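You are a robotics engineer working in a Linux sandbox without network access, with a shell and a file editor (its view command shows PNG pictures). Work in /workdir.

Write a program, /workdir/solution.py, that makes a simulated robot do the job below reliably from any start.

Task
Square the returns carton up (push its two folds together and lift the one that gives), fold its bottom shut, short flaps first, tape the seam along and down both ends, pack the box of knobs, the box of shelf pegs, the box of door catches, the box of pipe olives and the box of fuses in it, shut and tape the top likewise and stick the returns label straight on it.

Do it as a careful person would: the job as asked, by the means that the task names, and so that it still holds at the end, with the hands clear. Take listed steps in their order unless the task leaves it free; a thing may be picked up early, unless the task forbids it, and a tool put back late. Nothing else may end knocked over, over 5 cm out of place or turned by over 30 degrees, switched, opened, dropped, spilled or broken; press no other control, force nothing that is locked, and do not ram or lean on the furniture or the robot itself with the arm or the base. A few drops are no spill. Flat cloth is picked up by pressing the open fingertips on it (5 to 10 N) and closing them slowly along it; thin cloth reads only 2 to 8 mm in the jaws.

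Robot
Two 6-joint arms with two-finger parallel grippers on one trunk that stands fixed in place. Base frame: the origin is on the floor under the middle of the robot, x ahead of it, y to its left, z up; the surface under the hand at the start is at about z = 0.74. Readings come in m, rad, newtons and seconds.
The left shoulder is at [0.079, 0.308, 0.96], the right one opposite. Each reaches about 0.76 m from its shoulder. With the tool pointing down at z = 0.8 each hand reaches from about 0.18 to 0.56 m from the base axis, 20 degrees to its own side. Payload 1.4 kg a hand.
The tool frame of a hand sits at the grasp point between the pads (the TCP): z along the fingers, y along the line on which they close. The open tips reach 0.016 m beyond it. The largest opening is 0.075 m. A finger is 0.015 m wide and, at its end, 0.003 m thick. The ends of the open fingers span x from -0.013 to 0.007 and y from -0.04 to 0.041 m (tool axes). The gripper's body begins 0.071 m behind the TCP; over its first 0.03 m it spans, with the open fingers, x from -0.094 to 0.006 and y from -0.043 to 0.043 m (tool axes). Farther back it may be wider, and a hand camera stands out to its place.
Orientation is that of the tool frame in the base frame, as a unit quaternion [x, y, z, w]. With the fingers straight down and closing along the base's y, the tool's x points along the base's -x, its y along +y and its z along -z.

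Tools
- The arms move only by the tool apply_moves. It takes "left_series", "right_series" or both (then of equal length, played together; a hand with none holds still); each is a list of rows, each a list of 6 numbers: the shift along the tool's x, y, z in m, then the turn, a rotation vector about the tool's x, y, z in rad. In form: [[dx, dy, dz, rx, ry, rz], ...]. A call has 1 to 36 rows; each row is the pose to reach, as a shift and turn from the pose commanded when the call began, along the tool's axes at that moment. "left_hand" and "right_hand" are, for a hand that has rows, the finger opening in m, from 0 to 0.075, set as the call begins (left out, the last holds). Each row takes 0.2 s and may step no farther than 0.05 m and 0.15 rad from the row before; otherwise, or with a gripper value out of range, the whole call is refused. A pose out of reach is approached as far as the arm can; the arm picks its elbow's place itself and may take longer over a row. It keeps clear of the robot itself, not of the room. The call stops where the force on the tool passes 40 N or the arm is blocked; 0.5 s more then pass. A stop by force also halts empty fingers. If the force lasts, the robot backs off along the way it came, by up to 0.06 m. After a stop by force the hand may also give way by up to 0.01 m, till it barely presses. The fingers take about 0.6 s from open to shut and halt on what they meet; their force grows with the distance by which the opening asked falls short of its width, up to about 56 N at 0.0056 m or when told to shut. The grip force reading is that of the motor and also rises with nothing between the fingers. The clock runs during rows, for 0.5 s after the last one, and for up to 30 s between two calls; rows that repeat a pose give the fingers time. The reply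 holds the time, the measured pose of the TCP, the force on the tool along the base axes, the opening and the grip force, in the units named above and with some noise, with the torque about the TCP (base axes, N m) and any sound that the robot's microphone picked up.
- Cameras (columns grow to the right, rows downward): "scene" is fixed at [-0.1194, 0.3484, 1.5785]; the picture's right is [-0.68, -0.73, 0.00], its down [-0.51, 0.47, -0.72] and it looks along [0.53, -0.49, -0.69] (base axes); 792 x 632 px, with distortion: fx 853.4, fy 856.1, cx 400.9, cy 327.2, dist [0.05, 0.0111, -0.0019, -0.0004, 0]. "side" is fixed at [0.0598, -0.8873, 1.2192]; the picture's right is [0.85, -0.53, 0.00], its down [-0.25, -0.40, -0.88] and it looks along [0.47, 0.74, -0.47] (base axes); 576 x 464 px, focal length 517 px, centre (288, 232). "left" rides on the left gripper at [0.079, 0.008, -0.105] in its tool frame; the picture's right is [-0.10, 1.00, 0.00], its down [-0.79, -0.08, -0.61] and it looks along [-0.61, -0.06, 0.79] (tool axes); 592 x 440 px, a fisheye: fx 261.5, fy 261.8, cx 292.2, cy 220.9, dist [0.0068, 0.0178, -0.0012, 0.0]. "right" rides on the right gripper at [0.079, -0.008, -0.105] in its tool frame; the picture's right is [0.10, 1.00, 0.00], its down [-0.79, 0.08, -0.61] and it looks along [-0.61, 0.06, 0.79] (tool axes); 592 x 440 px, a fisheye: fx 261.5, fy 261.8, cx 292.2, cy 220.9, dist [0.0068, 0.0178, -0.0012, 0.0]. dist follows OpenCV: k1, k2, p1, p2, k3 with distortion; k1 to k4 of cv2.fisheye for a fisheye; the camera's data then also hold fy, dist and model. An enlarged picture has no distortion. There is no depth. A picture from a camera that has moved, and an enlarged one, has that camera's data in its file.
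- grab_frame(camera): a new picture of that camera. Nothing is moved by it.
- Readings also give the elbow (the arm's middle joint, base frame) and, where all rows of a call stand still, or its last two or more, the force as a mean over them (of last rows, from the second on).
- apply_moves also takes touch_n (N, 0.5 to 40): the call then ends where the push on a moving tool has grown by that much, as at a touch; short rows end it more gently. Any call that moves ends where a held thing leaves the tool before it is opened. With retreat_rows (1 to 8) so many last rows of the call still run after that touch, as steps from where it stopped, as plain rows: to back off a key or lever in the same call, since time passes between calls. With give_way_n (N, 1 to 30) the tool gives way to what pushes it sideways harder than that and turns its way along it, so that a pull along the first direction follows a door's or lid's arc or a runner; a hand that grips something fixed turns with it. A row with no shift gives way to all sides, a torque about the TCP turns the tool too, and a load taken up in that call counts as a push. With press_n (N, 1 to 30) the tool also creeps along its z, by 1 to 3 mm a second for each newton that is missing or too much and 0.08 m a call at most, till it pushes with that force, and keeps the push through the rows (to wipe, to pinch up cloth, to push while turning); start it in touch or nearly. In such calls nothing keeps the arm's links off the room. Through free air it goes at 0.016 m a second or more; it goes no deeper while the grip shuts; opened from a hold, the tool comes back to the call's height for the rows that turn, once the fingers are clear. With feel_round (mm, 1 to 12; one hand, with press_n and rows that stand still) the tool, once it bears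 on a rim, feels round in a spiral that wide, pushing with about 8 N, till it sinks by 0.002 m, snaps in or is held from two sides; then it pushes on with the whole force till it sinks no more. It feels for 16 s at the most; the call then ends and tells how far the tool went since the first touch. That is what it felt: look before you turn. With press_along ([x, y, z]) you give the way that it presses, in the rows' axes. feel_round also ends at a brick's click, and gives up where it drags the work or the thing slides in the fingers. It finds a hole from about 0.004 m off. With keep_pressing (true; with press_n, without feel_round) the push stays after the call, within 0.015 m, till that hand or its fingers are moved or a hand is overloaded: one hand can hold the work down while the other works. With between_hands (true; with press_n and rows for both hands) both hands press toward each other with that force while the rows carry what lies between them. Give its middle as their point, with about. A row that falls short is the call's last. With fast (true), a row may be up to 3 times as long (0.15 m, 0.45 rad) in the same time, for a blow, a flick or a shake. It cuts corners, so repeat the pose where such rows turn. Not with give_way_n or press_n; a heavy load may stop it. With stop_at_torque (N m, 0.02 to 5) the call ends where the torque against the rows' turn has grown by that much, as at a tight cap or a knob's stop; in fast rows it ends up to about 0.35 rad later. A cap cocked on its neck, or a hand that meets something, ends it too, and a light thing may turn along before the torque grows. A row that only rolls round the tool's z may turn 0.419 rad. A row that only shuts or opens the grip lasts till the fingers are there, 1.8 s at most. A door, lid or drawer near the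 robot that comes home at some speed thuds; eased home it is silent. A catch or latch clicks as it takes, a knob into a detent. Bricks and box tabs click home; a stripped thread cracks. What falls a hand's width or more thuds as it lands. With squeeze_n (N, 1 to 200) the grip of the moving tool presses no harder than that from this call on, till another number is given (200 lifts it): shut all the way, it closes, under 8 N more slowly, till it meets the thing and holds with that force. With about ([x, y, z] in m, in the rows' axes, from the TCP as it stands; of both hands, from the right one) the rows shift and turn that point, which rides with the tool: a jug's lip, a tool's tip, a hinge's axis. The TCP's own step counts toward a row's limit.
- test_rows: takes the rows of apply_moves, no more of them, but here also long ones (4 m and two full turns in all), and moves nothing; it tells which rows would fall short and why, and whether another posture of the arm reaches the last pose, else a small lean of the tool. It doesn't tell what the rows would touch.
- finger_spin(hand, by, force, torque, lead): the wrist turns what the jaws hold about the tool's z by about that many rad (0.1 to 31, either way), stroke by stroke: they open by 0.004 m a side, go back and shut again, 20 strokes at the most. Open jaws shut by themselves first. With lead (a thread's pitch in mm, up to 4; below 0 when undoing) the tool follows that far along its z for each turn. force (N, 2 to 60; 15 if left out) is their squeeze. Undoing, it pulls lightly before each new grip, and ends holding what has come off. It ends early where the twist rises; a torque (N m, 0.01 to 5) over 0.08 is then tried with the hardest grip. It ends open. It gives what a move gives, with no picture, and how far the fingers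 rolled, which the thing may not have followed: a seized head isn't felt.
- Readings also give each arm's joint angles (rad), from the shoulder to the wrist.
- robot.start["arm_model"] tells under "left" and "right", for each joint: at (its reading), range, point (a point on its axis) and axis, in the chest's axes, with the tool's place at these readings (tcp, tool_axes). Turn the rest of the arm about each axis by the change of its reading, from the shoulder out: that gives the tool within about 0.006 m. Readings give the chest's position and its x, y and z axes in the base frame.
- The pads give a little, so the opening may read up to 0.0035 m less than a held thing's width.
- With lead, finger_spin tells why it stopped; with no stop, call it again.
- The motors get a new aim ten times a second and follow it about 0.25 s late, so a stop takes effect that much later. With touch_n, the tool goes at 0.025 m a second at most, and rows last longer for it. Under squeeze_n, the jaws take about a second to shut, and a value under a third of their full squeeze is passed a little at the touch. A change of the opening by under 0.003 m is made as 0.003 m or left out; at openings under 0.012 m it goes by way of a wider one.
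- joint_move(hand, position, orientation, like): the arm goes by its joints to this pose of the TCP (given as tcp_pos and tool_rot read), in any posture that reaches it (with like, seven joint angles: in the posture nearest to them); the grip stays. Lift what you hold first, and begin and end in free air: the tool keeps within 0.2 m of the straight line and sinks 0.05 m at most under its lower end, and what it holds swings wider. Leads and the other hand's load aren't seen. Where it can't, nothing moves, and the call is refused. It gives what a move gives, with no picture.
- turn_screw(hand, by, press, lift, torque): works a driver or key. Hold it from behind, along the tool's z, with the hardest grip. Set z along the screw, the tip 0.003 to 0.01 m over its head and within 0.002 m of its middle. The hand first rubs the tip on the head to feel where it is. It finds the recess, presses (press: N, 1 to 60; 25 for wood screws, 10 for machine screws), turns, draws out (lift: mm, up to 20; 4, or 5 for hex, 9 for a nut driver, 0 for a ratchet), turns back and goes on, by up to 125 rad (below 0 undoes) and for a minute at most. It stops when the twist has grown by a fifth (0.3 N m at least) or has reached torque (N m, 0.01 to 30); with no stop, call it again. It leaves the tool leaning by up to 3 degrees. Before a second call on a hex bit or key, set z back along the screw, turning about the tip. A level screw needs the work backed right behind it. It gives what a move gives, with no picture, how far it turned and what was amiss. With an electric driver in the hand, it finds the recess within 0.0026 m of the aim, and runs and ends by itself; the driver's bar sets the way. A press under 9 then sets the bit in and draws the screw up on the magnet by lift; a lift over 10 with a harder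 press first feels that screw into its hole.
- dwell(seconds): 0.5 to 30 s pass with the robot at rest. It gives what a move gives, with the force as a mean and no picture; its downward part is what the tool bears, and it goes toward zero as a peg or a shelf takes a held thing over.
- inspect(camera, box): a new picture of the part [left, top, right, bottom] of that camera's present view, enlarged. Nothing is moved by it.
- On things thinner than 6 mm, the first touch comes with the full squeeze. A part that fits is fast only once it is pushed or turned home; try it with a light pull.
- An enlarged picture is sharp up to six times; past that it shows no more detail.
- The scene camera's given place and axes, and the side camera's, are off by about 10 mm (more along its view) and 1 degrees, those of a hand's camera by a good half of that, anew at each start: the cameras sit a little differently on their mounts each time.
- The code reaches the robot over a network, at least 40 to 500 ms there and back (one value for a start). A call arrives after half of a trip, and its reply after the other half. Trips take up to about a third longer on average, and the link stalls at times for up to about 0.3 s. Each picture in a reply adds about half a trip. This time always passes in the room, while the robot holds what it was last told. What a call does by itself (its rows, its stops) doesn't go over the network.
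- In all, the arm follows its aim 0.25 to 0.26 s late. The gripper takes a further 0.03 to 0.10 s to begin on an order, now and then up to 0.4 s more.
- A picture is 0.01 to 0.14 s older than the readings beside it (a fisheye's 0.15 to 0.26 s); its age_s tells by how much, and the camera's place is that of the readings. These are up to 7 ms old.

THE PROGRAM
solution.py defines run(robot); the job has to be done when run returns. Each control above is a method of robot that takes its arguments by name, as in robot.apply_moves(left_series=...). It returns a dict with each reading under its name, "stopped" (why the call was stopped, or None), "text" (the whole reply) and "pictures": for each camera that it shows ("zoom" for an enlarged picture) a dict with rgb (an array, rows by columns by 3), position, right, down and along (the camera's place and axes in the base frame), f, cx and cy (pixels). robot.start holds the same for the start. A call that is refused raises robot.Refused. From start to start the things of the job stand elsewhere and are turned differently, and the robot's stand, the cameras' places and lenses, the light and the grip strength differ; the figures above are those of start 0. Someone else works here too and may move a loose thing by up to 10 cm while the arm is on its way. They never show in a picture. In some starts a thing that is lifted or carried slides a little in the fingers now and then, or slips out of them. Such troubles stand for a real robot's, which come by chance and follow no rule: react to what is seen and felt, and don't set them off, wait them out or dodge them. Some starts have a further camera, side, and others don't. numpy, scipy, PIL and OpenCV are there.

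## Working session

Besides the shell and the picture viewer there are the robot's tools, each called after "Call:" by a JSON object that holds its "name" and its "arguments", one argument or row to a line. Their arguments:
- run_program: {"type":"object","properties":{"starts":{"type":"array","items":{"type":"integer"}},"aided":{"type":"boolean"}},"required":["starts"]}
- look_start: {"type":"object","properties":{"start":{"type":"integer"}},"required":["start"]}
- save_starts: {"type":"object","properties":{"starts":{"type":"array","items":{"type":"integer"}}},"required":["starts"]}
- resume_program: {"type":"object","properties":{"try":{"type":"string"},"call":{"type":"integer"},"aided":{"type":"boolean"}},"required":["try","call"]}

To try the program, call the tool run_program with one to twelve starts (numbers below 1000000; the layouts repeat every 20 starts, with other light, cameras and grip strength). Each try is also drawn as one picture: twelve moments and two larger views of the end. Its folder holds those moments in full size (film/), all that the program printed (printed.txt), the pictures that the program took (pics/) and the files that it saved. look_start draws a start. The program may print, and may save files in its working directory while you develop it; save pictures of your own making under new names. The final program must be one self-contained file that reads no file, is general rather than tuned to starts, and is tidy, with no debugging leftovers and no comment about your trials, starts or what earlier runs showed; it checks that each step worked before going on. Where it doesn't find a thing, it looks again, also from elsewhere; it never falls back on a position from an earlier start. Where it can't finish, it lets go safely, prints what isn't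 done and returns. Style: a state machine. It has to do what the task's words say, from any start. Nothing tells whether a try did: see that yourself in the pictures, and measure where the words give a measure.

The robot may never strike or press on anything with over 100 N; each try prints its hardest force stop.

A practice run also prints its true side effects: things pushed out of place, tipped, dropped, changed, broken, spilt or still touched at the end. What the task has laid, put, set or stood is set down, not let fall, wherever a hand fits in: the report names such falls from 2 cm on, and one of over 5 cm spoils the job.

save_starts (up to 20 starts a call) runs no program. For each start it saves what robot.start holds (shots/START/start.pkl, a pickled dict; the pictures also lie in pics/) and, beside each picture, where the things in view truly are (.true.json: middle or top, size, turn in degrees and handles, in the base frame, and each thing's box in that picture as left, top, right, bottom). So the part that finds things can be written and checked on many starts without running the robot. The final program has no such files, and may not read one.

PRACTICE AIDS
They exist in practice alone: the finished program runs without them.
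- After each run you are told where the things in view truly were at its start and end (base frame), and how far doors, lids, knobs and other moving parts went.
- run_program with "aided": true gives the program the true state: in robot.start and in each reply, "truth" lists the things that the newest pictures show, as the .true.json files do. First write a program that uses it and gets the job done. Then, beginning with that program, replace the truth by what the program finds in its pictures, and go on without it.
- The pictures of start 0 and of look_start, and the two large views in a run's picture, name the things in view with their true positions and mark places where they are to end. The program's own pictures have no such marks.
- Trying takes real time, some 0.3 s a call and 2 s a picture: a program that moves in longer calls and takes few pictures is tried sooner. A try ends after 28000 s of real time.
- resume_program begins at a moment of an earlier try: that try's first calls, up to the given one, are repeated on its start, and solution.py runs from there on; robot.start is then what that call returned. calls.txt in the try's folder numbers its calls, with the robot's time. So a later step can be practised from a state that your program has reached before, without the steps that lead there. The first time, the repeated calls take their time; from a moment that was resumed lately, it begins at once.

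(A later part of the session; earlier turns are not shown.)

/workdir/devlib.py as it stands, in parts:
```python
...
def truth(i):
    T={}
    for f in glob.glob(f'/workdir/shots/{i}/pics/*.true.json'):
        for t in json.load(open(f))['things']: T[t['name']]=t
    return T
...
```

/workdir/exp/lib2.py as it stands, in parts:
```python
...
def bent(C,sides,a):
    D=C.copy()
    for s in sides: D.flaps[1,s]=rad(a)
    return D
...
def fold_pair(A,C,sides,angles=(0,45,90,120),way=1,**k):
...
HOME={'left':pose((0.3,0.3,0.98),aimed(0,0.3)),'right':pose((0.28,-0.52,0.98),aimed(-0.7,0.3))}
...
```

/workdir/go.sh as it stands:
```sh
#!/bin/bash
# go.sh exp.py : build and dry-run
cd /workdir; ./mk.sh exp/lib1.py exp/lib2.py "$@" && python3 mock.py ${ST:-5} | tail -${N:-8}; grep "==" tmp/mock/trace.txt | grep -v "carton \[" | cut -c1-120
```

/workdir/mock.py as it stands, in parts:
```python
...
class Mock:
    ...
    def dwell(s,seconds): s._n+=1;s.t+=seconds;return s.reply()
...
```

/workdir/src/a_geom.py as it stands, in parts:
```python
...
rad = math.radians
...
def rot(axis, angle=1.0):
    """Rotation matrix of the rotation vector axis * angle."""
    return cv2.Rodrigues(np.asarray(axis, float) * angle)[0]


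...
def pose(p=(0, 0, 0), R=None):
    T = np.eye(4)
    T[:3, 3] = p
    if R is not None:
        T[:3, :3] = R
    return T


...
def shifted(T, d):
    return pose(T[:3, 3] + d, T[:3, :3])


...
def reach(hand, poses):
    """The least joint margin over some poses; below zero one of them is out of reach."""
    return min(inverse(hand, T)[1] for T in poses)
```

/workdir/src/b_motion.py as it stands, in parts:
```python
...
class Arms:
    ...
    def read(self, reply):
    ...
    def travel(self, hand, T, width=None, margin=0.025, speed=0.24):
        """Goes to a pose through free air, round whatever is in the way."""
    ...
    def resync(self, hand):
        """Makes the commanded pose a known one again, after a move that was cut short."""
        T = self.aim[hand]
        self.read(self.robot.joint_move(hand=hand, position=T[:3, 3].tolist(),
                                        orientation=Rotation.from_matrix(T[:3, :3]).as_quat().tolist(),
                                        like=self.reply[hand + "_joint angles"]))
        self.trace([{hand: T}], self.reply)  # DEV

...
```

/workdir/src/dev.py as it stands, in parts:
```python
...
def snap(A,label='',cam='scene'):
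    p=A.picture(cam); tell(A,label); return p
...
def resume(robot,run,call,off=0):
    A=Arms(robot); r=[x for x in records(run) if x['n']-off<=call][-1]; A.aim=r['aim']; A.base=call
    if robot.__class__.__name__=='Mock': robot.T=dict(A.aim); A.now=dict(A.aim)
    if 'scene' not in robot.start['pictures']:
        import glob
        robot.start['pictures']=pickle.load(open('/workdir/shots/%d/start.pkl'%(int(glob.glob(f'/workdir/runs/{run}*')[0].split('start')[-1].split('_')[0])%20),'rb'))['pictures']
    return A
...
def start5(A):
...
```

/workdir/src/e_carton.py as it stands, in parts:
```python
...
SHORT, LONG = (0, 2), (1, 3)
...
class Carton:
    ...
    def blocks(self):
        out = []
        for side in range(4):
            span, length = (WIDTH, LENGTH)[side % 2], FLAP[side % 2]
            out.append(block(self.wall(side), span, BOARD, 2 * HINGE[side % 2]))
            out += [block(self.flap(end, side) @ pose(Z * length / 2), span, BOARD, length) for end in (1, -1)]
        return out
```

```bash
cd /workdir; cat src/a_geom.py src/b_motion.py
```

```text
import math
import pickle, re  # DEV

import cv2
import numpy as np
from scipy import ndimage, optimize
from scipy.spatial.transform import Rotation

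# ----------------------------------------------------------------------------
# Geometry. A pose is a 4x4 matrix in the base frame.
# ----------------------------------------------------------------------------
X, Y, Z = np.eye(3)
rad = math.radians
deg = math.degrees


def vec(*a):
    return np.array(a, float)


def unit(v):
    v = np.asarray(v, float)
    return v / (np.linalg.norm(v, axis=-1, keepdims=True) + 1e-12)


def norm(v):
    return float(np.linalg.norm(v))


def wrap(a):
    return (a + math.pi) % (2 * math.pi) - math.pi


def rot(axis, angle=1.0):
    """Rotation matrix of the rotation vector axis * angle."""
    return cv2.Rodrigues(np.asarray(axis, float) * angle)[0]


def rotvec(R):
    return Rotation.from_matrix(R).as_rotvec()


def pose(p=(0, 0, 0), R=None):
    T = np.eye(4)
    T[:3, 3] = p
    if R is not None:
        T[:3, :3] = R
    return T


def inv(T):
    return pose(-T[:3, :3].T @ T[:3, 3], T[:3, :3].T)


def at(T, p):
    """Points given in the frame T, in T's parent frame."""
    return np.asarray(p, float) @ T[:3, :3].T + T[:3, 3]


def shifted(T, d):
    return pose(T[:3, 3] + d, T[:3, :3])


def turned(T, point, axis, angle):
    R = rot(axis, angle)
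    return pose(point + R @ (T[:3, 3] - point), R @ T[:3, :3])


def between(A, B, s):
    turn = rotvec(A[:3, :3].T @ B[:3, :3])
    return pose(A[:3, 3] + s * (B[:3, 3] - A[:3, 3]), A[:3, :3] @ rot(turn, s))


def gap(A, B):
    """Distance and angle between two poses."""
    c = (np.sum(A[:3, :3] * B[:3, :3]) - 1) / 2
    return norm(A[:3, 3] - B[:3, 3]), math.acos(min(1.0, max(-1.0, c)))


def axes(z, x=None, y=None):
    """Tool axes with the fingers along z and x (or y) as near as can be to the one given."""
    z = unit(z)
    if x is None:
        x = np.cross(y, z)
    y = unit(np.cross(z, x))
    return np.column_stack([np.cross(y, z), y, z])


def heading(yaw):
    return vec(math.cos(yaw), math.sin(yaw), 0)


def aimed(yaw, lean, roll=0.0):
    """Tool axes that point down, lean out toward yaw and are rolled about the fingers."""
    return rot(Z, yaw) @ rot(Y, math.pi - lean) @ rot(Z, roll)


def yaw_of(v):
    return math.atan2(v[1], v[0])


# ----------------------------------------------------------------------------
# The arms' kinematics. Joints: yaw, shoulder, elbow, wrist pitch, wrist yaw, roll,
# counted alike for both arms.
# ----------------------------------------------------------------------------
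HANDS = ("left", "right")
SIDE = {"left": -1.0, "right": 1.0}
OTHER = {"left": "right", "right": "left"}
SHOULDER = {"left": vec(0.06, 0.3, 0.96), "right": vec(0.06, -0.3, 0.96)}
SHOULDER_OUT, UPPER_ARM, FOREARM, FOREARM_BEND, WRIST_LINK = 0.02, 0.264, 0.2522, 0.2401, 0.074
WRIST_TO_TCP = vec(0.044, 0, 0.1663)
JOINT_LOW = vec(-2.58, -1.535, 0.30, -1.535, -1.535, -2.059)
JOINT_HIGH = vec(2.58, 2.059, 3.054, 1.535, 1.535, 2.059)
STIFFNESS = vec(80, 80, 80, 10, 10, 10)


def joints_of(hand, angles):
    s = SIDE[hand]
    return vec(s * angles[0], angles[1], angles[3], angles[4], s * (angles[5] - math.pi / 2), s * angles[6])


def skeleton(hand, q):
    """Shoulder, elbow, wrist pitch joint and wrist centre, and the tool's pose."""
    out = heading(q[0])

    def link(a):
        return out * math.sin(a) + Z * math.cos(a)

    shoulder = SHOULDER[hand] + SHOULDER_OUT * out
    elbow = shoulder + UPPER_ARM * link(q[1])
    wrist = elbow + FOREARM * link(q[1] + q[2] - FOREARM_BEND)
    pitch = q[1] + q[2] + q[3]
    centre = wrist + WRIST_LINK * link(pitch)
    R = rot(Z, q[0]) @ rot(Y, pitch) @ rot(X, q[4]) @ rot(Z, q[5])
    return np.array([shoulder, elbow, wrist, centre]), pose(centre + R @ WRIST_TO_TCP, R)


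def forward(hand, q):
    return skeleton(hand, q)[1]


def jacobian(hand, q, point=(0, 0, 0)):
    """Shift (rows 0-2) and turn (rows 3-5) of a point of the tool for each joint."""
    (shoulder, elbow, wrist, centre), T = skeleton(hand, q)
    across = heading(q[0] + math.pi / 2)
    turns = np.array([Z, across, across, across, T[:3, :3] @ rot(Z, -q[5])[:, 0], T[:3, 2]])
    arms = at(T, point) - np.array([SHOULDER[hand], shoulder, elbow, wrist, centre, centre])
    return np.vstack([np.cross(turns, arms).T, turns.T])


def inverse(hand, T):
    """Elbow-up joint angles for a tool pose, and how far (rad) they stay from their limits."""
    R = T[:3, :3]
    c = T[:3, 3] - R @ WRIST_TO_TCP - SHOULDER[hand]
    yaw = math.atan2(c[1], c[0])
    cy, sy = math.cos(yaw), math.sin(yaw)
    out, across = cy * R[0] + sy * R[1], cy * R[1] - sy * R[0]
    pitch = math.atan2(out[2], R[2, 2])
    if pitch < -0.5:
        pitch += 2 * math.pi
    side = math.asin(min(1.0, max(-1.0, -across[2])))
    roll = math.atan2(across[0], across[1])
    r = math.hypot(c[0], c[1]) - SHOULDER_OUT - WRIST_LINK * math.sin(pitch)
    h = c[2] - WRIST_LINK * math.cos(pitch)
    cos_bend = (r * r + h * h - UPPER_ARM ** 2 - FOREARM ** 2) / (2 * UPPER_ARM * FOREARM)
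    bend = math.acos(min(1.0, max(-1.0, cos_bend)))
    upper = math.atan2(r, h) - math.atan2(FOREARM * math.sin(bend), UPPER_ARM + FOREARM * math.cos(bend))
    q = vec(yaw, upper, bend + FOREARM_BEND, pitch - upper - bend - FOREARM_BEND, side, roll)
    margin = min((q - JOINT_LOW).min(), (JOINT_HIGH - q).min())
    return q, float(margin - 2 * max(0.0, cos_bend - 1))


def reach(hand, poses):
    """The least joint margin over some poses; below zero one of them is out of reach."""
    return min(inverse(hand, T)[1] for T in poses)


# ----------------------------------------------------------------------------
# Moving the arms.
# ----------------------------------------------------------------------------
OPEN = 0.075
ROW_TIME = 0.2


def note(*a):  # DEV
    with open("trace.txt", "a") as f:  # DEV
        print(*a, file=f)  # DEV


class Trouble(Exception):
    """A step did not work."""


class Arms:
    """Turns poses in the base frame into rows, and keeps the newest readings."""

    def __init__(self, robot):
        self.robot = robot
        self.now, self.joints, self.force, self.width = {}, {}, {}, {}
        self.read(robot.start)
        self.aim = dict(self.now)
        self.room = Room()
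        self.held = {hand: NO_BALLS for hand in HANDS}
        self.load = {hand: (0.0, vec(0, 0, 0)) for hand in HANDS}
        self.stopped = None

    def read(self, reply):
        self.reply = reply
        self.time = reply["time_s"]
        for hand in HANDS:
            R = Rotation.from_quat(reply[hand + "_tool_rot"]).as_matrix()
            self.now[hand] = pose(reply[hand + "_tcp_pos"], R)
            self.joints[hand] = joints_of(hand, reply[hand + "_joint angles"])
            self.force[hand] = np.array(reply.get(hand + "_mean force", reply[hand + "_force"]))
            self.width[hand] = reply[hand + "_gripper_width"]

    def move(self, paths, speed=0.2, turn=0.7, grip=None, hold=0, **options):
        """Takes each hand of paths through its poses, all in step. False if the move was stopped."""
        paths = {h: [p] if isinstance(p, np.ndarray) else list(p) for h, p in paths.items()}
        grip = dict(grip or {})
        for hand in grip:
            paths.setdefault(hand, [self.aim[hand]])
        count = max(len(p) for p in paths.values())
        paths = {h: [self.aim[h]] + p + p[-1:] * (count - len(p)) for h, p in paths.items()}
        step, swing = min(speed * ROW_TIME, 0.048), min(turn * ROW_TIME, 0.145)
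        lengths = [max(max(d / step, a / swing) for d, a in (gap(p[i], p[i + 1]) for p in paths.values()))
                   for i in range(count)]
        marks = np.concatenate([[0], np.cumsum(lengths)])
        corners = [i + 1 for i in range(count) if lengths[i] > 1 or i == count - 1 or lengths[i + 1] > 1]
        rows, begin = [], 0.0
        for end in marks[corners]:
            n = math.ceil(end - begin - 1e-6)
            for mark in np.linspace(begin, end, n + 1)[1:]:
                i = min(count - 1, max(0, int(np.searchsorted(marks, mark)) - 1))
                s = (mark - marks[i]) / max(lengths[i], 1e-9)
                rows.append({h: between(p[i], p[i + 1], min(s, 1.0)) for h, p in paths.items()})
            begin = end
        last = {h: p[-1] for h, p in paths.items()}
        rows += [last] * max(hold, 0 if rows else 1)
        while rows:
            n = 1
            while n < min(36, len(rows)) and all(gap(self.aim[h], T)[1] < 2.6 for h, T in rows[n].items()):
                n += 1
            if not self.play(rows[:n], grip, options):
                return False
            rows, grip = rows[n:], {}
        return True

    def play(self, rows, grip, options):
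        call = dict(options)
        for hand in rows[0]:
            steps = [inv(self.aim[hand]) @ row[hand] for row in rows]
            call[hand + "_series"] = [[round(float(v), 6) for v in (*S[:3, 3], *rotvec(S[:3, :3]))] for S in steps]
        for hand, width in grip.items():
            call[hand + "_hand"] = float(width)
        reply = self.robot.apply_moves(**call)
        self.read(reply)
        self.stopped = reply["stopped"]
        for hand, T in rows[-1].items():
            short = any(key.startswith(hand + " hand") for key in reply)
            self.aim[hand] = self.now[hand] if self.stopped or short or "press_n" in options else T
        self.trace(rows, reply)  # DEV
        return not self.stopped

    def trace(self, rows, reply):  # DEV
        s = f"[{self.calls()}] t={self.time:.1f}"  # DEV
        for h, T in rows[-1].items():  # DEV
            e = (self.now[h][:3, 3] - T[:3, 3]) * 1000  # DEV
            a = np.degrees(rotvec(self.now[h][:3, :3] @ T[:3, :3].T))  # DEV
            s += f" {h[0]} p={self.now[h][:3, 3].round(3)} e={e.round(0)} a={a.round(1)} F={self.force[h].round(0)} w={self.width[h] * 1000:.1f}"  # DEV
        s += "".join(f" | {k}: {v}" for k, v in reply.items() if v and not k.startswith(("left_", "right_", "chest", "text", "time_s", "pictures", "truth", "stops so", "stopped in")) and "joints allow" not in k)  # DEV
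        s = re.sub(r"stopped in row (\d+) \((\w+) hand\): (.{25})[^|]*", r"row \1 \3", s)  # DEV
        note("   ", s[:330])  # DEV
        with open("log.pkl", "ab") as f:  # DEV
            pickle.dump(dict(n=self.calls(), rows=rows, aim=dict(self.aim), reply={k: v for k, v in reply.items() if k != "pictures"}), f)  # DEV

    def calls(self):  # DEV
        return getattr(self.robot, "_n", 1) - 1 + getattr(self, "base", 0)  # DEV

    def loaded(self, hand, T, push=(0, 0, 0), point=(0, 0, 0), twist=(0, 0, 0)):
        """The pose to command so that the soft joints hold the tool at T while it pushes on the room."""
        q = inverse(hand, T)[0]
        weight, middle = self.load[hand]
        torques = jacobian(hand, q, point).T @ np.concatenate([push, twist]) + jacobian(hand, q, middle)[2] * weight
        return forward(hand, q + torques / STIFFNESS)

    def swing(self, targets, **options):
        """Goes to poses by way of the joints' straight line, which keeps within their limits."""
        paths = {}
        for hand, T in targets.items():
            q0, q1 = inverse(hand, self.aim[hand])[0], inverse(hand, T)[0]
            paths[hand] = [forward(hand, q0 + (q1 - q0) * s) for s in np.linspace(0, 1, 41)[1:-1]] + [T]
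        return self.move(paths, **options)

    def clearance(self, hand, Q, width=None, touching=(), other=True):
        """The least gap of each of some postures, with the other arm as it stands or in the pose given."""
        partner = OTHER[hand]
        if other is not None:
            q = self.joints[partner] if other is True else inverse(partner, other)[0]
            other = balls_of(partner, q, self.width[partner], self.held[partner])
        width = self.width[hand] if width is None else width
        return self.room.clearance(hand, Q, width, self.held[hand], other, touching)

    def rate(self, hand, poses, **how):
        """How well the arm can take these poses: about its least gap, in m, or below zero."""
        found = [inverse(hand, T) for T in poses]
        spare = min(margin for _, margin in found)
        if spare < 0.03:
            return spare - 1
        gaps = self.clearance(hand, np.array([q for q, _ in found]), **how)
        return min(gaps.min(), 0.1 * spare)

    def travel(self, hand, T, width=None, margin=0.025, speed=0.24):
        """Goes to a pose through free air, round whatever is in the way."""
        widest = max(self.width[hand], width or 0)
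        start, goal = inverse(hand, self.aim[hand])[0], inverse(hand, T)[0]
        for margin in (margin, margin / 2):
            way = route(start, goal, lambda Q: self.clearance(hand, Q, widest), margin)
            if way:
                break
        else:
            raise Trouble(f"the {hand} arm finds no free way")
        path = [self.loaded(hand, forward(hand, q)) for a, b in zip(way, way[1:]) for q in joint_line(a, b)[1:]]
        if not self.move({hand: path or T}, speed=speed, grip=None if width is None else {hand: width}):
            raise Trouble(f"the {hand} arm met something on its way")

    def resync(self, hand):
        """Makes the commanded pose a known one again, after a move that was cut short."""
        T = self.aim[hand]
        self.read(self.robot.joint_move(hand=hand, position=T[:3, 3].tolist(),
                                        orientation=Rotation.from_matrix(T[:3, :3]).as_quat().tolist(),
                                        like=self.reply[hand + "_joint angles"]))
        self.trace([{hand: T}], self.reply)  # DEV

    def grip(self, hand, width, rows=1, **options):
        return self.move({hand: self.aim[hand]}, grip={hand: width}, hold=rows, **options)

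    def picture(self, camera, box=None):
        if box is None:
            reply = self.robot.grab_frame(camera=camera)
        else:
            reply = self.robot.inspect(camera=camera, box=[int(round(v)) for v in box])
        self.truth = {t["name"]: t for t in reply.get("truth", [])}  # DEV
        return next(iter(reply["pictures"].values()))
```

```bash
cd /workdir; cat src/c_room.py src/d_gun.py src/e_carton.py src/dev.py
```

```text
# ----------------------------------------------------------------------------
# Keeping clear. The arms are chains of balls, the things in the room are blocks.
# ----------------------------------------------------------------------------
TABLE = 0.74
TIP = vec(0, 0, 0.016)
HAND_BALLS = np.array([(-0.044, 0, -0.166, 0.036), (-0.044, 0, -0.128, 0.034), (-0.044, 0, -0.092, 0.036),
                       (0.085, 0, -0.115, 0.022), (0.05, 0, -0.11, 0.011), (0.02, 0, -0.105, 0.011)]
                      + [(x, y, -0.083, 0.02) for x in (-0.076, -0.012) for y in (-0.026, 0.026)])
FINGER_BALLS = np.repeat([(-0.052, 0.01, -0.056, 0.018), (-0.032, 0.008, -0.036, 0.014), (-0.01, 0.01, -0.052, 0.016),
                          (-0.008, 0.007, -0.026, 0.012), (-0.006, 0.004, -0.006, 0.009), (-0.003, 0.002, 0.009, 0.007)],
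                         2, axis=0)
FORE, BODY, FINGERS, TIPS = slice(6, 11), slice(13, 23), slice(23, 35), slice(29, 35)
NO_BALLS = np.zeros((0, 4))


def block(T, *size):
    """A block round the origin of T."""
    return T, vec(*size) / 2


def balls_of(hand, Q, width, held=NO_BALLS):
    """Middles and radii of the balls of an arm, and of what it holds, for rows of joint angles."""
    Q = np.atleast_2d(Q)
    out = np.column_stack([np.cos(Q[:, 0]), np.sin(Q[:, 0]), 0 * Q[:, 0]])
    across = np.cross(Z, out)

    def link(a):
        return out * np.sin(a)[:, None] + Z * np.cos(a)[:, None]

    pitch = Q[:, 1:4].sum(1)
    shoulder = SHOULDER[hand] + SHOULDER_OUT * out
    elbow = shoulder + UPPER_ARM * link(Q[:, 1])
    wrist = elbow + FOREARM * link(Q[:, 1] + Q[:, 2] - FOREARM_BEND)
    centre = wrist + WRIST_LINK * link(pitch)
    under = link(pitch + math.pi / 2)
    c5, s5, c6, s6 = (f(Q[:, i])[:, None] for i in (4, 5) for f in (np.cos, np.sin))
    z, side = c5 * link(pitch) - s5 * across, s5 * link(pitch) + c5 * across
    R = np.stack([c6 * under + s6 * side, c6 * side - s6 * under, z], 1)
    fingers = FINGER_BALLS + (0, width / 2, 0, 0)
    fingers[1::2, 1] *= -1
    tool = np.vstack([HAND_BALLS, fingers, held])
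    arm = [shoulder + (elbow - shoulder) * s for s in np.linspace(0, 1, 6)]
    arm += [elbow + (wrist - elbow) * s for s in np.linspace(0.2, 1, 5)]
    arm += [centre - 0.062 * under, (wrist + centre) / 2 - 0.03 * under]
    middles = np.concatenate([np.stack(arm, 1), centre[:, None] + (tool[:, :3] + WRIST_TO_TCP) @ R], 1)
    return middles, np.concatenate([[0.042] * 6, [0.038] * 5, [0.036] * 2, tool[:, 3]])


def off_blocks(P, blocks):
    """Distance from points to the nearest of some blocks, below zero inside."""
    least = np.full(P.shape[:-1], np.inf)
    for T, half in blocks:
        d = np.abs((P - T[:3, 3]) @ T[:3, :3]) - half
        least = np.minimum(least, np.linalg.norm(np.maximum(d, 0), axis=-1) + np.minimum(d.max(-1), 0))
    return least


def off_balls(P, radii, middles, sizes):
    """For each posture, the least gap between two sets of balls."""
    d = np.linalg.norm(P[:, :, None] - middles[:, None], axis=-1) - radii[:, None] - sizes
    return d.min((1, 2))


class Room:
    """What is known to stand in the way."""

    def __init__(self):
        self.things = {"robot": [block(pose((0.03, 0, 0.6)), 0.24, 0.9, 0.58), block(pose((-0.05, 0, 1.2)), 0.1, 0.1, 1)],
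                       "table": [block(pose((0.7, 0, TABLE - 0.1)), 1.2, 3, 0.2)]}

    def blocks(self, but=()):
        return [b for name, blocks in self.things.items() if name not in but for b in blocks]

    def clearance(self, hand, Q, width, held=NO_BALLS, other=None, touching=()):
        """The least gap of each posture. The fingertips and what they hold may meet the things named in touching."""
        P, radii = balls_of(hand, Q, width, held)
        moving = slice(FORE.start - 3, None)
        least = (off_blocks(P[:, moving], self.blocks(touching)) - radii[moving]).min(1)
        if touching:
            arm = slice(moving.start, TIPS.start)
            touched = [b for name in touching for b in self.things.get(name, [])]
            least = np.minimum(least, (off_blocks(P[:, arm], touched) - radii[arm]).min(1))
        least = np.minimum(least, off_balls(P[:, BODY.start:], radii[BODY.start:], P[:, :4], radii[:4]))
        if len(held):
            ends = slice(FINGERS.stop, None)
            least = np.minimum(least, off_balls(P[:, ends], radii[ends], P[:, :FORE.stop], radii[:FORE.stop]))
        if other is not None:
            least = np.minimum(least, off_balls(P, radii, *other))
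        return least


def joint_line(a, b, step=0.04):
    return np.linspace(a, b, 2 + int(np.abs(b - a).max() / step))


def route(start, goal, clearance, margin):
    """Corners of a way through joint space that keeps the margin, but for near its two ends; or None."""
    ends = np.array([start, goal])
    at_ends = np.minimum(clearance(ends) - 0.002, margin)
    weight = vec(1, 1, 0.8, 0.5, 0.4, 0.25)

    def length(a, b):
        return np.linalg.norm((a - b) * weight, axis=-1)

    def free(a, b):
        Q = joint_line(a, b)
        need = np.minimum(margin, (at_ends + 0.06 * length(Q[:, None], ends)).min(1))
        return bool((clearance(Q) >= need).all())

    if free(start, goal):
        return [start, goal]
    rng = np.random.default_rng(0)
    trees = [([start], [-1]), ([goal], [-1])]

    def branch(tree, i):
        return [] if i < 0 else branch(tree, tree[1][i]) + [tree[0][i]]

    for turn in range(1500):
        grown, other = trees[turn % 2], trees[1 - turn % 2]
        wish = ends[rng.integers(2)] + rng.normal(size=6) * rng.choice([0.15, 0.4, 0.9])
        wish = np.clip(wish, JOINT_LOW + 0.08, JOINT_HIGH - (0.08, 0.08, 0.08, 0.08, 0.2, 0.08))
        i = int(np.argmin(length(np.array(grown[0]), wish)))
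        new = grown[0][i] + (wish - grown[0][i]) * min(1.0, 0.4 / length(wish, grown[0][i]))
        if not free(grown[0][i], new):
            continue
        grown[0].append(new)
        grown[1].append(i)
        j = int(np.argmin(length(np.array(other[0]), new)))
        if free(new, other[0][j]):
            way = branch(grown, len(grown[0]) - 1) + branch(other, j)[::-1]
            way = way if turn % 2 == 0 else way[::-1]
            for _ in range(40):
                if len(way) < 3:
                    break
                i, j = np.sort(rng.choice(len(way) - 1, 2, replace=False))
                a, b = (way[k] + (way[k + 1] - way[k]) * rng.choice([0, rng.random(), 1]) for k in (i, j))
                if free(a, b):
                    way = way[:i + 1] + [a, b] + way[j + 1:]
                    way = [q for k, q in enumerate(way) if k == 0 or length(q, way[k - 1]) > 1e-9]
            return way
    return None


# ----------------------------------------------------------------------------
# The tape gun. Its frame: origin in the roller's middle, x from the handle to the roller,
# y toward the roll, z up when it lies on its side plate.
# ----------------------------------------------------------------------------
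GUN_HEIGHT = 0.029
ROLLER = 0.012
HANDLE_Y = 0.0335


def gun_at_work(p, way, tilt):
    """The gun with its roller at p and its handle leading along way, raised by tilt."""
    x = -(way * math.cos(tilt) + Z * math.sin(tilt))
    y = Z * math.cos(tilt) - way * math.sin(tilt)
    return pose(p, np.column_stack([x, y, np.cross(x, y)]))


def handle_grip(along, lean, side=1):
    """The tool in the gun's frame, leaning toward the roller, its camera on the roller's side or (-1) not."""
    return pose((along, HANDLE_Y, 0), axes(vec(math.sin(lean), 0, -math.cos(lean)), x=side * X))


# ----------------------------------------------------------------------------
# The carton. Its frame: origin in the middle between its walls, x along the long walls, z along the tube.
# Sides 0 to 3 face +x, +y, -x and -y. Ends are 1 (toward +z) and -1. A flap's angle is 0 when it
# stands straight, a right angle when it is shut.
# ----------------------------------------------------------------------------
LENGTH, WIDTH, BOARD = 0.24, 0.17, 0.0036
HINGE = (0.047, 0.0505)
FLAP = (0.086, 0.087)
SHORT, LONG = (0, 2), (1, 3)
SHUT = math.pi / 2


class Carton:
    def __init__(self, T, corner=SHUT):
        self.T = T
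        self.corner = corner
        self.flaps = {(end, side): 0.0 for end in (1, -1) for side in range(4)}

    def copy(self, T=None, **flaps):
        twin = Carton(self.T if T is None else T, self.corner)
        twin.flaps = dict(self.flaps)
        return twin

    def wall(self, side):
        """A wall's pose: origin in its middle, x along it, y inward, z along the tube."""
        across = heading(self.corner)
        along = (across, -X, -across, X)[side]
        middle = (X * LENGTH, across * WIDTH, -X * LENGTH, -across * WIDTH)[side] / 2
        return self.T @ pose(middle, np.column_stack([along, np.cross(Z, along), Z]))

    def flap(self, end, side, angle=None):
        """A flap's pose: origin in the middle of its hinge, x along that, y out of its inner face, z to its edge."""
        angle = self.flaps[end, side] if angle is None else angle
        facing = np.diag([end, 1, end]).astype(float)
        return self.wall(side) @ pose(Z * end * HINGE[side % 2], facing @ rot(X, -angle))

    def blocks(self):
        out = []
        for side in range(4):
            span, length = (WIDTH, LENGTH)[side % 2], FLAP[side % 2]
            out.append(block(self.wall(side), span, BOARD, 2 * HINGE[side % 2]))
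            out += [block(self.flap(end, side) @ pose(Z * length / 2), span, BOARD, length) for end in (1, -1)]
        return out


np.set_printoptions(suppress=True, linewidth=200)
def tell(A, label=''):
    T=A.truth; c=T.get('returns carton',{})
    s=f"== {label} [{A.calls()}] carton {c.get('centre')} yaw {c.get('yaw')} tilt {c.get('tilt')} inside {T.get('returns carton inside',{}).get('top')} |"
    for n,t in T.items():
        if 'now' in t: s+=' '+''.join(w[0] for w in n.split()[2:]).replace('f','f')+f"={t['now']:.0f}"
    note(s)
def snap(A,label='',cam='scene'):
    p=A.picture(cam); tell(A,label); return p
def zoom_at(A,cam,P,size,label=''):
    c=A.robot.start['pictures'].get(cam) or A.picture(cam)
    d=np.asarray(P)-c['position'];z=d@c['along'];u=c['cx']+c['f']*(d@c['right'])/z;v=c['cy']+c['f']*(d@c['down'])/z;r=c['f']*size/z/2
    h,w=c['rgb'].shape[:2]
    p=A.picture(cam,[max(0,u-r*w/h),max(0,v-r),min(w,u+r*w/h),min(h,v+r)]); tell(A,label); return p
def records(run):
    import glob
    out=[]
    with open(sorted(glob.glob(f'/workdir/runs/{run}*/log.pkl'),key=len)[0],'rb') as f:
        while True:
            try: out.append(pickle.load(f))
            except EOFError: return out
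def resume(robot,run,call,off=0):
    A=Arms(robot); r=[x for x in records(run) if x['n']-off<=call][-1]; A.aim=r['aim']; A.base=call
    if robot.__class__.__name__=='Mock': robot.T=dict(A.aim); A.now=dict(A.aim)
    if 'scene' not in robot.start['pictures']:
        import glob
        robot.start['pictures']=pickle.load(open('/workdir/shots/%d/start.pkl'%(int(glob.glob(f'/workdir/runs/{run}*')[0].split('start')[-1].split('_')[0])%20),'rb'))['pictures']
    return A
def tip(p,R): return pose(p-R@TIP,R)
def variant():
    import os
    try: return int(os.getcwd().split('start')[-1].split('_')[0])//20
    except ValueError: return 0
BOXES=['box of knobs','box of shelf pegs','box of door catches','box of pipe olives','box of fuses']
def true_room(A,T):
    for n in BOXES:
        if n in T: A.room.things[n]=[block(pose(T[n]['centre'],rot(Z,rad(T[n]['yaw']))),*T[n]['size'])]
    if 'returns label' in T:
        t=T['returns label'];A.room.things['feeder']=[block(pose(vec(*t['centre'][:2],0.778),rot(Z,rad(t['yaw'])))@pose((0,0.012,0)),0.12,0.15,0.076)]
def start5(A):
    import pickle,json,glob
    T={}
    for f in glob.glob('/workdir/shots/5/pics/*.true.json'):
        for t in json.load(open(f))['things']: T[t['name']]=t
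    true_room(A,T)
    A.room.things['card']=[block(pose((0.8,-0.3,0.9)),0.24,0.5,0.32)]
    G0=pose(R=rot(Z,rad(10))); G0[:3,3]=vec(0.36,-0.649,0.769)-at(G0,(-0.235,0.0335,0))
    A.room.things['gun']=[block(G0@pose((-0.14,0.05,0)),0.31,0.125,0.058)]
    return G0
def best(cands,score):
    s=[score(c) for c in cands];i=int(np.argmax(s));return cands[i],s[i]
def true_carton(A,end=1):
    T=A.truth;c=T['returns carton'];w=T.get('returns carton left wall') or T.get('returns carton right wall')
    a=rad(w['now']) if w else rad(180-T['returns carton back wall']['now']);R=rot(Z,rad(c['yaw']))
    C=Carton(pose(vec(*c['centre'])+R@heading(a)*0.085,R),a);return C
```

```bash
cd /workdir; cat exp/lib1.py exp/lib2.py exp/e17.py exp/e18.py; cat mk.sh
```

```text
def square(A,o,yaw):
    u=heading(yaw); v=np.cross(Z,u)
    def lean(k,out,x): return axes(u*math.sin(rad(k))+v*out-Z*math.cos(rad(k)),x=x)
    def poses(a,F,shift=0,down=None,off=0):
        D=o+(0.12+shift)*u+Z*0.0036; Af=D-0.24*u
        C=D+0.17*(u*math.cos(rad(a))+Z*math.sin(rad(a)))
        R=lean(np.interp(a,[2,20,45,90,120],[-2,-2,10,32,38]),0.1,-v)
        d=unit(Af-C) if down is None else -u*math.cos(rad(down))-Z*math.sin(rad(down))
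        deep=np.interp(a,[2,14,45,100],[0.006,0.012,0.02,0.028]);p=C-R[:,1]*(0.003+0.2*deep+off)+R[:,2]*deep
        L=tip(Af-(0.004+off)*u+Z*np.interp(a,[45,70],[0.003,0.012]),lean(np.interp(a,[14,100],[25,45]),0.2,-v))
        return A.loaded('left',L,-d@u*F*u-Z*np.interp(a,[30,60],[3,0]),TIP),A.loaded('right',tip(p,R),d*F,TIP)
    def go(P,**k): return A.move({'left':[p[0] for p in P],'right':[p[1] for p in P]},**k)
    L,R=poses(2,0,off=0.014)
    A.travel('left',shifted(L,0.035*Z),0);A.travel('right',shifted(R,0.03*Z),0)
    go([(L,shifted(R,-0.008*Z))],speed=0.05)
    go([poses(2,3)],speed=0.05);go([poses(2,16)],speed=0.06,turn=0.3)
    def Fa(a): return min(16,0.5/(0.1*math.sin(rad(min(a,65)))))
    def sh(a): return np.interp(a,[70,105],[0,0.03])
    def dn(a): return None if a<60 else a/2.4+np.interp(a,[60,105],[0,25])
    last=2
    for a in (45,105):
        go([poses(b,Fa(b),sh(b),dn(b)) for b in np.linspace(last,a,24)[1:]],speed=0.05);last=a
        snap(A,f'arc {a}','side')
    A.move({'left':[shifted(A.now['left'],-0.02*u+0.02*Z),shifted(A.now['left'],-0.13*u+0.13*Z)]},speed=0.1)
    A.move({'right':[poses(b,6,0.03,75)[1] for b in range(105,138,4)]},speed=0.05,hold=20)
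    snap(A,'overbent','side')
    A.move({'right':[poses(b,np.interp(b,[90,136],[0,6]),0.03,75)[1] for b in range(137,86,-4)]},speed=0.05)
    A.move({'right':shifted(A.aim['right'],0.04*Z+0.03*u)},speed=0.05)
    snap(A,'free','side'); A.robot.dwell(seconds=2); snap(A,'later','scene')
def true_frame(A):
    c=A.truth['returns carton'];u=heading(rad(c['yaw']));w=A.truth.get('returns carton left wall') or A.truth['returns carton right wall'];a=rad(w['now'])
    return pose(vec(*c['centre'])+0.085*(u*math.cos(a)+Z*math.sin(a)),rot(Z,rad(c['yaw'])))
def arc(C,side,angles,way=1,r=0.06,along=0.0):
    return [at(C.flap(1,side,rad(a)),(along,-0.004*way,r)) for a in angles]
def bent(C,sides,a):
    D=C.copy()
    for s in sides: D.flaps[1,s]=rad(a)
    return D
def fingers_for(A,h,C,side,sides,angles,way,**k):
    P=arc(C,side,angles,way,**k);scenes=[bent(C,sides,way*max(0,way*a+8)).blocks() for a in angles]
    push=way*C.wall(side)[:3,1];out=[]
    for c in [(rad(y),rad(l),rad(r)) for y in range(-180,180,20) for l in range(10,61,10) for r in range(-180,180,30)]:
        R=aimed(*c);r=[];T=[tip(p,R) for p in P]
        if reach(h,T)<0.06: continue
        for i,p in enumerate(P):
            A.room.things['carton']=scenes[i];r.append(A.rate(h,[T[i]],touching=('carton',),other=None,width=0))
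        out.append((min(r),0.004*min(R[:,2]@push,0.5),c,balls_of(h,np.array([inverse(h,t)[0] for t in T]),0)))
    A.room.things['carton']=C.blocks()
    return sorted(out,key=lambda o:-min(o[0],0.015)-o[1])[:150]
def fold_pair(A,C,sides,angles=(0,45,90,120),way=1,**k):
    L,R=(fingers_for(A,h,C,sides[h],sides.values(),angles,way,**k.get(h,{})) for h in HANDS)
    (l,r),s=best([(l,r) for l in L[::2] for r in R[::2]],lambda c:min(0.015,c[0][0],c[1][0],off_balls(*c[0][3],*c[1][3]).min()-0.01)+c[0][1]+c[1][1])
    note('==',np.degrees(l[2]).round(),np.degrees(r[2]).round(),l[0],r[0],s)
    R={'left':aimed(*l[2]),'right':aimed(*r[2])}
    def go(a,b,F=1.5,speed=0.06,**o):
        S=np.linspace(a,b,2+int(abs(b-a)/5))
        return A.move({h:[A.loaded(h,tip(p,R[h]),way*F*C.flap(1,sides[h],rad(s))[:3,1],TIP) for s,p in zip(S,arc(C,sides[h],S,way,**k.get(h,{})))] for h in HANDS},speed=speed,**o)
    def start(a):
        T={h:tip(arc(C,sides[h],[a],way,**k.get(h,{}))[0],R[h]) for h in HANDS}
        for h in ('right','left'): A.travel(h,T[h]@pose((0,0,-0.05)),0)
        A.move(T,speed=0.1)
    return start,go
def pinch_pose(C,side,a,g,k,along=0.0,back=0.0,end=1):
    z=vec(math.sin(g),0,-math.cos(g))
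    return C.flap(end,side,rad(a))@pose(vec(along,0,FLAP[side%2]-0.012)-back*z,axes(z,y=k*Y))
def plan_bend(A,C,side,angles,hands=HANDS,other=True):
    def sc(c):
        h,g,k,al=c;r=[]
        T=[pinch_pose(C,side,a,g,k,al) for a in angles]
        if reach(h,T)<0.15: return reach(h,T)-1
        for a,t in zip(angles,T):
            b=bent(C,[side],a).blocks();del b[3*side+1]
            A.room.things['carton']=b;r.append(A.rate(h,[t],width=0.02,other=other))
        return min(min(r),0.02)-0.004*abs(g)-0.05*abs(al)
    c,s=best([(h,rad(g),k,al) for h in hands for g in range(-50,51,10) for k in(1,-1) for al in (0,-0.03,0.03)],sc)
    note('== bend',side,c[0],round(deg(c[1])),c[2:],round(s,3));A.room.things['carton']=C.blocks()
    return c
def bend(A,C,side,angles,c,down=4,M=0.3,cam='side',rest=0):
    h,g,k,al=c;a0=deg(C.flaps[1,side])
    A.travel(h,pinch_pose(C,side,a0,g,k,al,0.045),0.05)
    A.move({h:pinch_pose(C,side,a0,g,k,al)},speed=0.08)
    A.grip(h,0,3,squeeze_n=40)
    last=a0
    for a in angles:
        way=np.sign(a-last);axis=-C.flap(1,side)[:3,0]
        A.move({h:[A.loaded(h,pinch_pose(C,side,b,g,k,al),-Z*down,twist=axis*way*M) for b in np.linspace(last,a,2+int(abs(a-last)/5))[1:]]},speed=0.05,turn=0.45);snap(A,f'bent {a}',cam);last=a
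    A.move({h:pinch_pose(C,side,rest,g,k,al)},grip={h:0.06},speed=0.05)
    A.move({h:pinch_pose(C,side,rest,g,k,al,0.05)},speed=0.1);snap(A,'let go',cam)
    C.flaps[1,side]=rad(rest);A.room.things['carton']=C.blocks()
HOME={'left':pose((0.3,0.3,0.98),aimed(0,0.3)),'right':pose((0.28,-0.52,0.98),aimed(-0.7,0.3))}
def retrue(A,C):
    if A.robot.__class__.__name__!='Mock':
        D=true_carton(A);C.T,C.corner=D.T,D.corner
    A.room.things['carton']=C.blocks()
def corners_of(C):
    return np.array([at(T,h*(i,j,k)) for T,h in C.blocks() for i in(-1,1) for j in (-1,1) for k in (-1,1)])
def stand_up(A,C,to,yaw,cam='side',lo=28,hi=70):
    far=-corners_of(C.copy(np.eye(4)))[:,2].min()
    E=vec(0,-0.087,-far);yaw0=yaw_of(C.T[:3,0]);E0=at(C.T,E);E0[2]=TABLE
    E1=vec(*to,TABLE)-0.087*heading(yaw+math.pi/2)
    def K(t):
        s=np.interp(t,[lo,hi],[0,1]);R=rot(Z,yaw0+s*wrap(yaw-yaw0))@rot(X,rad(90-t))
        return pose(E0+s*(E1-E0)-R@E+Z*np.interp(s,[0,0.2,0.8,1],[0,0.015,0.015,0]),R)
    def H(c,t,back=0):
        R=pinch_pose(C.copy(K(np.clip(t,lo,hi))),1,0,*c[1:])[:3,:3]
        return pose(pinch_pose(C.copy(K(t)),1,0,*c[1:])[:3,3]-back*R[:,2],R)
    checks=[(0,0.05),(0,0),(lo,0),((lo+hi)/2,0),(hi,0),(90,0),(90,0.04)]
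    def sc(c):
        T=[H(c,*k) for k in checks];r=[]
        if reach(c[0],T)<0.08: return reach(c[0],T)-1
        for k,t in zip(checks,T):
            b=C.copy(K(k[0])).blocks();del b[4];A.room.things['carton']=b;r.append(A.rate(c[0],[t],other=None,width=0.04))
        return min(min(r),0.02)-0.004*abs(c[1])-0.05*abs(c[3])
    c,s=best([(h,rad(g),k,al) for h in HANDS for g in range(-60,61,10) for k in (1,-1) for al in(0,-0.03,0.03)],sc);note('== stand',c[0],deg(c[1]),c[2:],s)
    h=c[0];A.room.things['carton']=C.blocks()
    A.travel(h,H(c,0,0.05),0.06)
    A.move({h:H(c,0)},speed=0.08)
    A.move({h:H(c,3)},grip={h:0.022},speed=0.03)
    A.move({h:[H(c,t) for t in np.linspace(3,lo,6)]},grip={h:0},squeeze_n=10,speed=0.06);snap(A,'lifted',cam)
    A.grip(h,0,2,squeeze_n=40)
    A.load[h]=(1.1,at(inv(H(c,lo)),K(lo)[:3,3]))
    A.move({h:[A.loaded(h,H(c,t)) for t in np.linspace(lo,hi,11)[1:-1]]},speed=0.1,turn=0.5);snap(A,'over',cam)
    A.load[h]=(0,vec(0,0,0))
    A.move({h:H(c,hi)},speed=0.04);snap(A,'down',cam)
    A.move({h:[H(c,t) for t in np.linspace(hi,90,6)]},grip={h:0.024},speed=0.06);snap(A,'laid',cam)
    A.move({h:H(c,90,0.04)},grip={h:0.06},speed=0.06);snap(A,'stood',cam)
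    C.T=K(90);A.room.things['carton']=C.blocks();return h
def run(robot):
    A=resume(robot,'017',18); start5(A)
    C=Carton(pose((0.431,-0.187,0.827),rot(Z,rad(-89))@rot(X,rad(90))),rad(86))
    A.room.things['carton']=C.blocks()
    A.travel('right',HOME['right'])
    h=stand_up(A,C,(0.42,-0.2),rad(-60));retrue(A,C)
    A.travel(h,HOME[h])
    c=plan_bend(A,C,0,(0,25,45));bend(A,C,0,(12,25,45),c,rest=30);retrue(A,C)
    c=plan_bend(A,C,2,(0,25,45));bend(A,C,2,(45,),c,rest=30);retrue(A,C)
    A.travel(c[0],HOME[c[0]]);snap(A,'end','scene')
def run(robot):
    A=resume(robot,'024',57); start5(A);A.resync('right')
    C=Carton(pose((0.395,-0.197,0.876),rot(Z,rad(-52))),rad(85));C=bent(C,SHORT,20)
    A.room.things['carton']=C.blocks()
    start,go=fold_pair(A,C,{'right':0,'left':2},(10,45,90,130),left=dict(r=0.065),right=dict(r=0.065))
    start(5)
    go(5,50,3);snap(A,'50','side')
    if robot.__class__.__name__!='Mock' and A.truth['returns carton right bottom flap']['now']<30: return
    go(50,90,4);snap(A,'90','side')
    go(90,20,0);snap(A,'back','side')
    go(20,90,3);go(90,135,4);snap(A,'135','side')
    go(135,40,0);snap(A,'back','side')
    go(40,135,4);robot.dwell(seconds=5);snap(A,'135','side')
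    go(135,40,0);snap(A,'back','side');robot.dwell(seconds=4);snap(A,'later','scene')
#!/bin/bash
# usage: mk.sh exp.py   -> solution.py = library + dev helpers + experiment
cd /workdir; cat src/[a-y]_*.py src/dev.py "$@" > solution.py && python3 -m py_compile solution.py
```

View /workdir/start0/pics/000_scene.png

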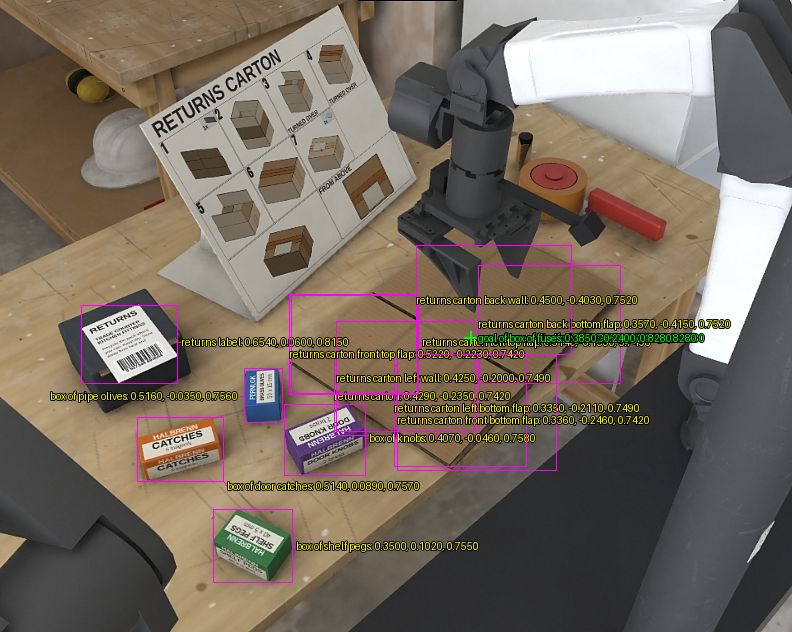

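```bash
cd /workdir; cat exp/e9.py; cat tmp/s1.py | head -70; cat > exp/e19.py <<'EOF'
def run(robot):
    A=resume(robot,'025',79); start5(A);A.resync('right')
    C=Carton(pose((0.391,-0.190,0.876),rot(Z,rad(-52))),rad(88));C=bent(C,SHORT,82)
    A.room.things['carton']=C.blocks()
    A.travel('right',HOME['right']);A.travel('left',HOME['left'])
    start,go=fold_pair(A,C,{'right':3,'left':1},(-5,30,60,90),left=dict(r=0.065),right=dict(r=0.065))
    start(-12)
    go(-12,30,5);snap(A,'30','side')
    if robot.__class__.__name__!='Mock' and A.truth['returns carton front bottom flap']['now']<12: return
    go(30,60,6);snap(A,'60','side')
    go(60,90,6);snap(A,'90','side')
    go(90,90,12);snap(A,'90 hard','side');robot.dwell(seconds=5)
    go(90,30,0);snap(A,'back','side');robot.dwell(seconds=3);snap(A,'later','scene')
EOF
./go.sh exp/e19.py
```

```text
def run(robot):
    A=resume(robot,'012_start5',21)
    g=handle_grip(-0.205,rad(30)); A.load['right']=(4.0,at(inv(g),(-0.14,0.045,0))); RP=inv(g)[:3,3]
    d=vec(-math.cos(rad(60)),math.sin(rad(60)),0);p=vec(0.50,-0.44,0.763)
    def H(s,h,t,F=0): return A.loaded('right',gun_at_work(p+d*s+Z*h,d,rad(t))@g,-F*Z,RP)
    def show(l):
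        note('roller',at(A.now['right'],RP).round(3)); zoom_at(A,'side',[0.47,-0.38,0.78],0.2,l); note(A.truth.get('red tape gun'))
    for t,F in((55,14),(100,10),(25,10)):
        A.move({'right':shifted(A.aim['right'],0.05*Z)},speed=0.1) if t==55 else 0
        A.move({'right':H(0,0.03,t)},hold=2)
        A.move({'right':H(0,0,t,F)},speed=0.05,hold=5)
        for s in(0.03,0.08): A.move({'right':H(s,0,t,F)},speed=0.04,hold=2)
        show(f'{t} {F}')
        A.move({'right':H(0.08,0.03,t)},speed=0.05,hold=2)
        show('lifted')
from coll import *
import itertools
top=float(sys.argv[1]);cx=float(sys.argv[2])
res=[]
for cam,psi,al in itertools.product((-1,1),(0,15,30,45,60,75,90),range(-90,271,15)):
    d=vec(-math.cos(rad(al)),math.sin(rad(al)),0);g=grip_pose(-0.2 if psi<70 else -0.27,rad(psi),cam);best=(-9,)
    for cy in np.arange(-0.5,0.06,0.05):
        m=9;cl=9
        for G in tape_path((cx,cy),d,top):
            q,mm=inverse('right',G@g);m=min(m,mm)
            if m<0:break
            B=arm_balls('right',q);cl=min(cl,selfclear(B),boxclear(gun_balls(G),*PLAT))
        s=min(m,cl*10)
        if s>best[0]:best=(s,m,cl,cy)
    if best[0]>0.05:res.append((cam,psi,al,*np.round(best,2)))
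for cam,psi in itertools.product((-1,1),(0,15,30,45,60,75,90)):
    print(cam,psi,' '.join(f"{r[2]}:{r[3]:.2f}@{r[6]:.2f}" for r in res if r[:2]==(cam,psi)))
!!!!!! REACH call 5 {'left': (-0.06, 13, array([-0.52,  1.07,  0.24,  1.3 ,  0.95,  0.95]))}
sim time 35.2 calls 19
== [-100.   60.    0.] [ 0. 40. 30.] 0.02107685542953617 0.03129602087674396 0.019000000000000003
```

```bash
cd /workdir; python3 - <<'EOF'
s=open('exp/lib2.py').read()
s=s.replace("if reach(h,T)<0.06: continue","if reach(h,T+[T[0]@pose((0,0,-0.05)),shifted(T[0],-0.025*push)@pose((0,0,-0.05))])<0.06: continue")
open('exp/lib2.py','w').write(s)
EOF
./go.sh exp/e19.py
```

```text
sim time 35.800000000000004 calls 19
== [-100.   60.   30.] [ 0. 40. 30.] 0.0163128007014176 0.03129602087674396 0.019000000000000003
```

Call:
{"name": "run_program", "arguments": {
  "starts": []
}}

```text
refused: 1 to 12 whole numbers below 1000000
```

```bash
cd /workdir; ls runs | tail -5
```

```text
021_start5
022_start5
023_start5
024_start5
025_start5
```

Call:
{"name": "resume_program", "arguments": {
  "try": "025_start5",
  "call": 79,
  "aided": true
}}

```text
start 5: the program ran to its end; ended at 199 s after 19 calls; force stops 0; side effects: rt carton back bottom is still touched; rt carton front bottom is still touched; picture: runs/026_start5/film.png
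truly, at the start (base frame, m): returns carton middle [0.425, -0.195, 0.742], turned -90.0 degrees; box of knobs middle [0.269, 0.078, 0.758], turned -95.0 degrees; returns carton inside top [0.38, -0.195, 0.828], turned -90.0 degrees; box of shelf pegs middle [0.381, 0.075, 0.755], turned -163.0 degrees; box of door catches middle [0.388, 0.18, 0.757], turned 10.0 degrees; box of pipe olives middle [0.635, -0.014, 0.756], turned 130.0 degrees; box of fuses middle [0.55, -0.007, 0.754], turned 2.0 degrees; returns label middle [0.53, 0.105, 0.815], turned -90.0 degrees; returns carton left bottom flap middle [0.335, -0.16, 0.749], turned to 0.0 degrees (shut 90.0, open 0.0); returns carton front bottom flap middle [0.331, -0.195, 0.742], turned to 0.0 degrees (shut 90.0, open 0.0); returns carton left wall middle [0.425, -0.16, 0.749], turned to 2.0 degrees (shut 90.0, open 0.0); returns carton back bottom flap middle [0.331, -0.365, 0.752], turned to 0.0 degrees (shut 90.0, open 0.0); returns carton right bottom flap middle [0.335, -0.4, 0.745], turned to -0.0 degrees (shut 90.0, open 0.0); returns carton back wall middle [0.425, -0.365, 0.752], turned to 178.0 degrees (shut 90.0, open 0.0); returns carton left top flap middle [0.515, -0.16, 0.749], turned to 0.0 degrees (shut 90.0, open 0.0); returns carton front top flap middle [0.519, -0.195, 0.742], turned to 0.0 degrees (shut 90.0, open 0.0)
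truly, at the end (base frame, m): returns carton middle [0.325, -0.234, 0.879], turned -55.0 degrees; box of knobs middle [0.269, 0.078, 0.758], turned -95.0 degrees; box of shelf pegs middle [0.381, 0.075, 0.755], turned -163.0 degrees; box of door catches middle [0.388, 0.18, 0.757], turned 10.0 degrees; box of pipe olives middle [0.635, -0.014, 0.756], turned 130.0 degrees; box of fuses middle [0.55, -0.007, 0.754], turned 2.0 degrees; returns label middle [0.53, 0.105, 0.815], turned -90.0 degrees; returns carton front bottom flap middle [0.332, -0.229, 0.972], turned to 10.0 degrees (shut 90.0, open 0.0); returns carton back bottom flap middle [0.46, -0.142, 0.969], turned to 15.6 degrees (shut 90.0, open 0.0); returns carton back wall middle [0.468, -0.136, 0.876], turned to 90.5 degrees (shut 90.0, open 0.0); returns carton left bottom flap middle [0.352, -0.12, 0.931], turned to 81.6 degrees (shut 90.0, open 0.0); returns carton right bottom flap middle [0.442, -0.25, 0.93], turned to 82.5 degrees (shut 90.0, open 0.0); returns carton left wall middle [0.327, -0.085, 0.878], turned to 89.5 degrees (shut 90.0, open 0.0); returns carton right wall middle [0.466, -0.285, 0.878], turned to 89.5 degrees (shut 90.0, open 0.0); returns carton front top flap middle [0.323, -0.236, 0.785], turned to -1.0 degrees (shut 90.0, open 0.0); returns carton back top flap middle [0.466, -0.138, 0.783], turned to 1.2 degrees (shut 90.0, open 0.0)
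truly, parts that move: returns carton left bottom flap turns from 90 (shut) to 0 (open) degrees: 0 at the start, 0 to 138 on the way, 81.6 at the end; returns carton front bottom flap turns from 90 (shut) to 0 (open) degrees: 0 at the start, -3.8 to 21 on the way, 10 at the end; returns carton left wall turns from 90 (shut) to 0 (open) degrees: 2 at the start, 2 to 90 on the way, 89.5 at the end; returns carton back bottom flap turns from 90 (shut) to 0 (open) degrees: 0 at the start, -3.1 to 21.2 on the way, 15.6 at the end; returns carton right bottom flap turns from 90 (shut) to 0 (open) degrees: -0 at the start, -0 to 138 on the way, 82.5 at the end; returns carton back wall turns from 90 (shut) to 0 (open) degrees: 178 at the start, 90 to 178 on the way, 90.5 at the end; returns carton left top flap turns from 90 (shut) to 0 (open) degrees: 0 at the start, 0 to 0 on the way, 0 at the end; returns carton front top flap turns from 90 (shut) to 0 (open) degrees: 0 at the start, -8.1 to 0.7 on the way, -1 at the end
```

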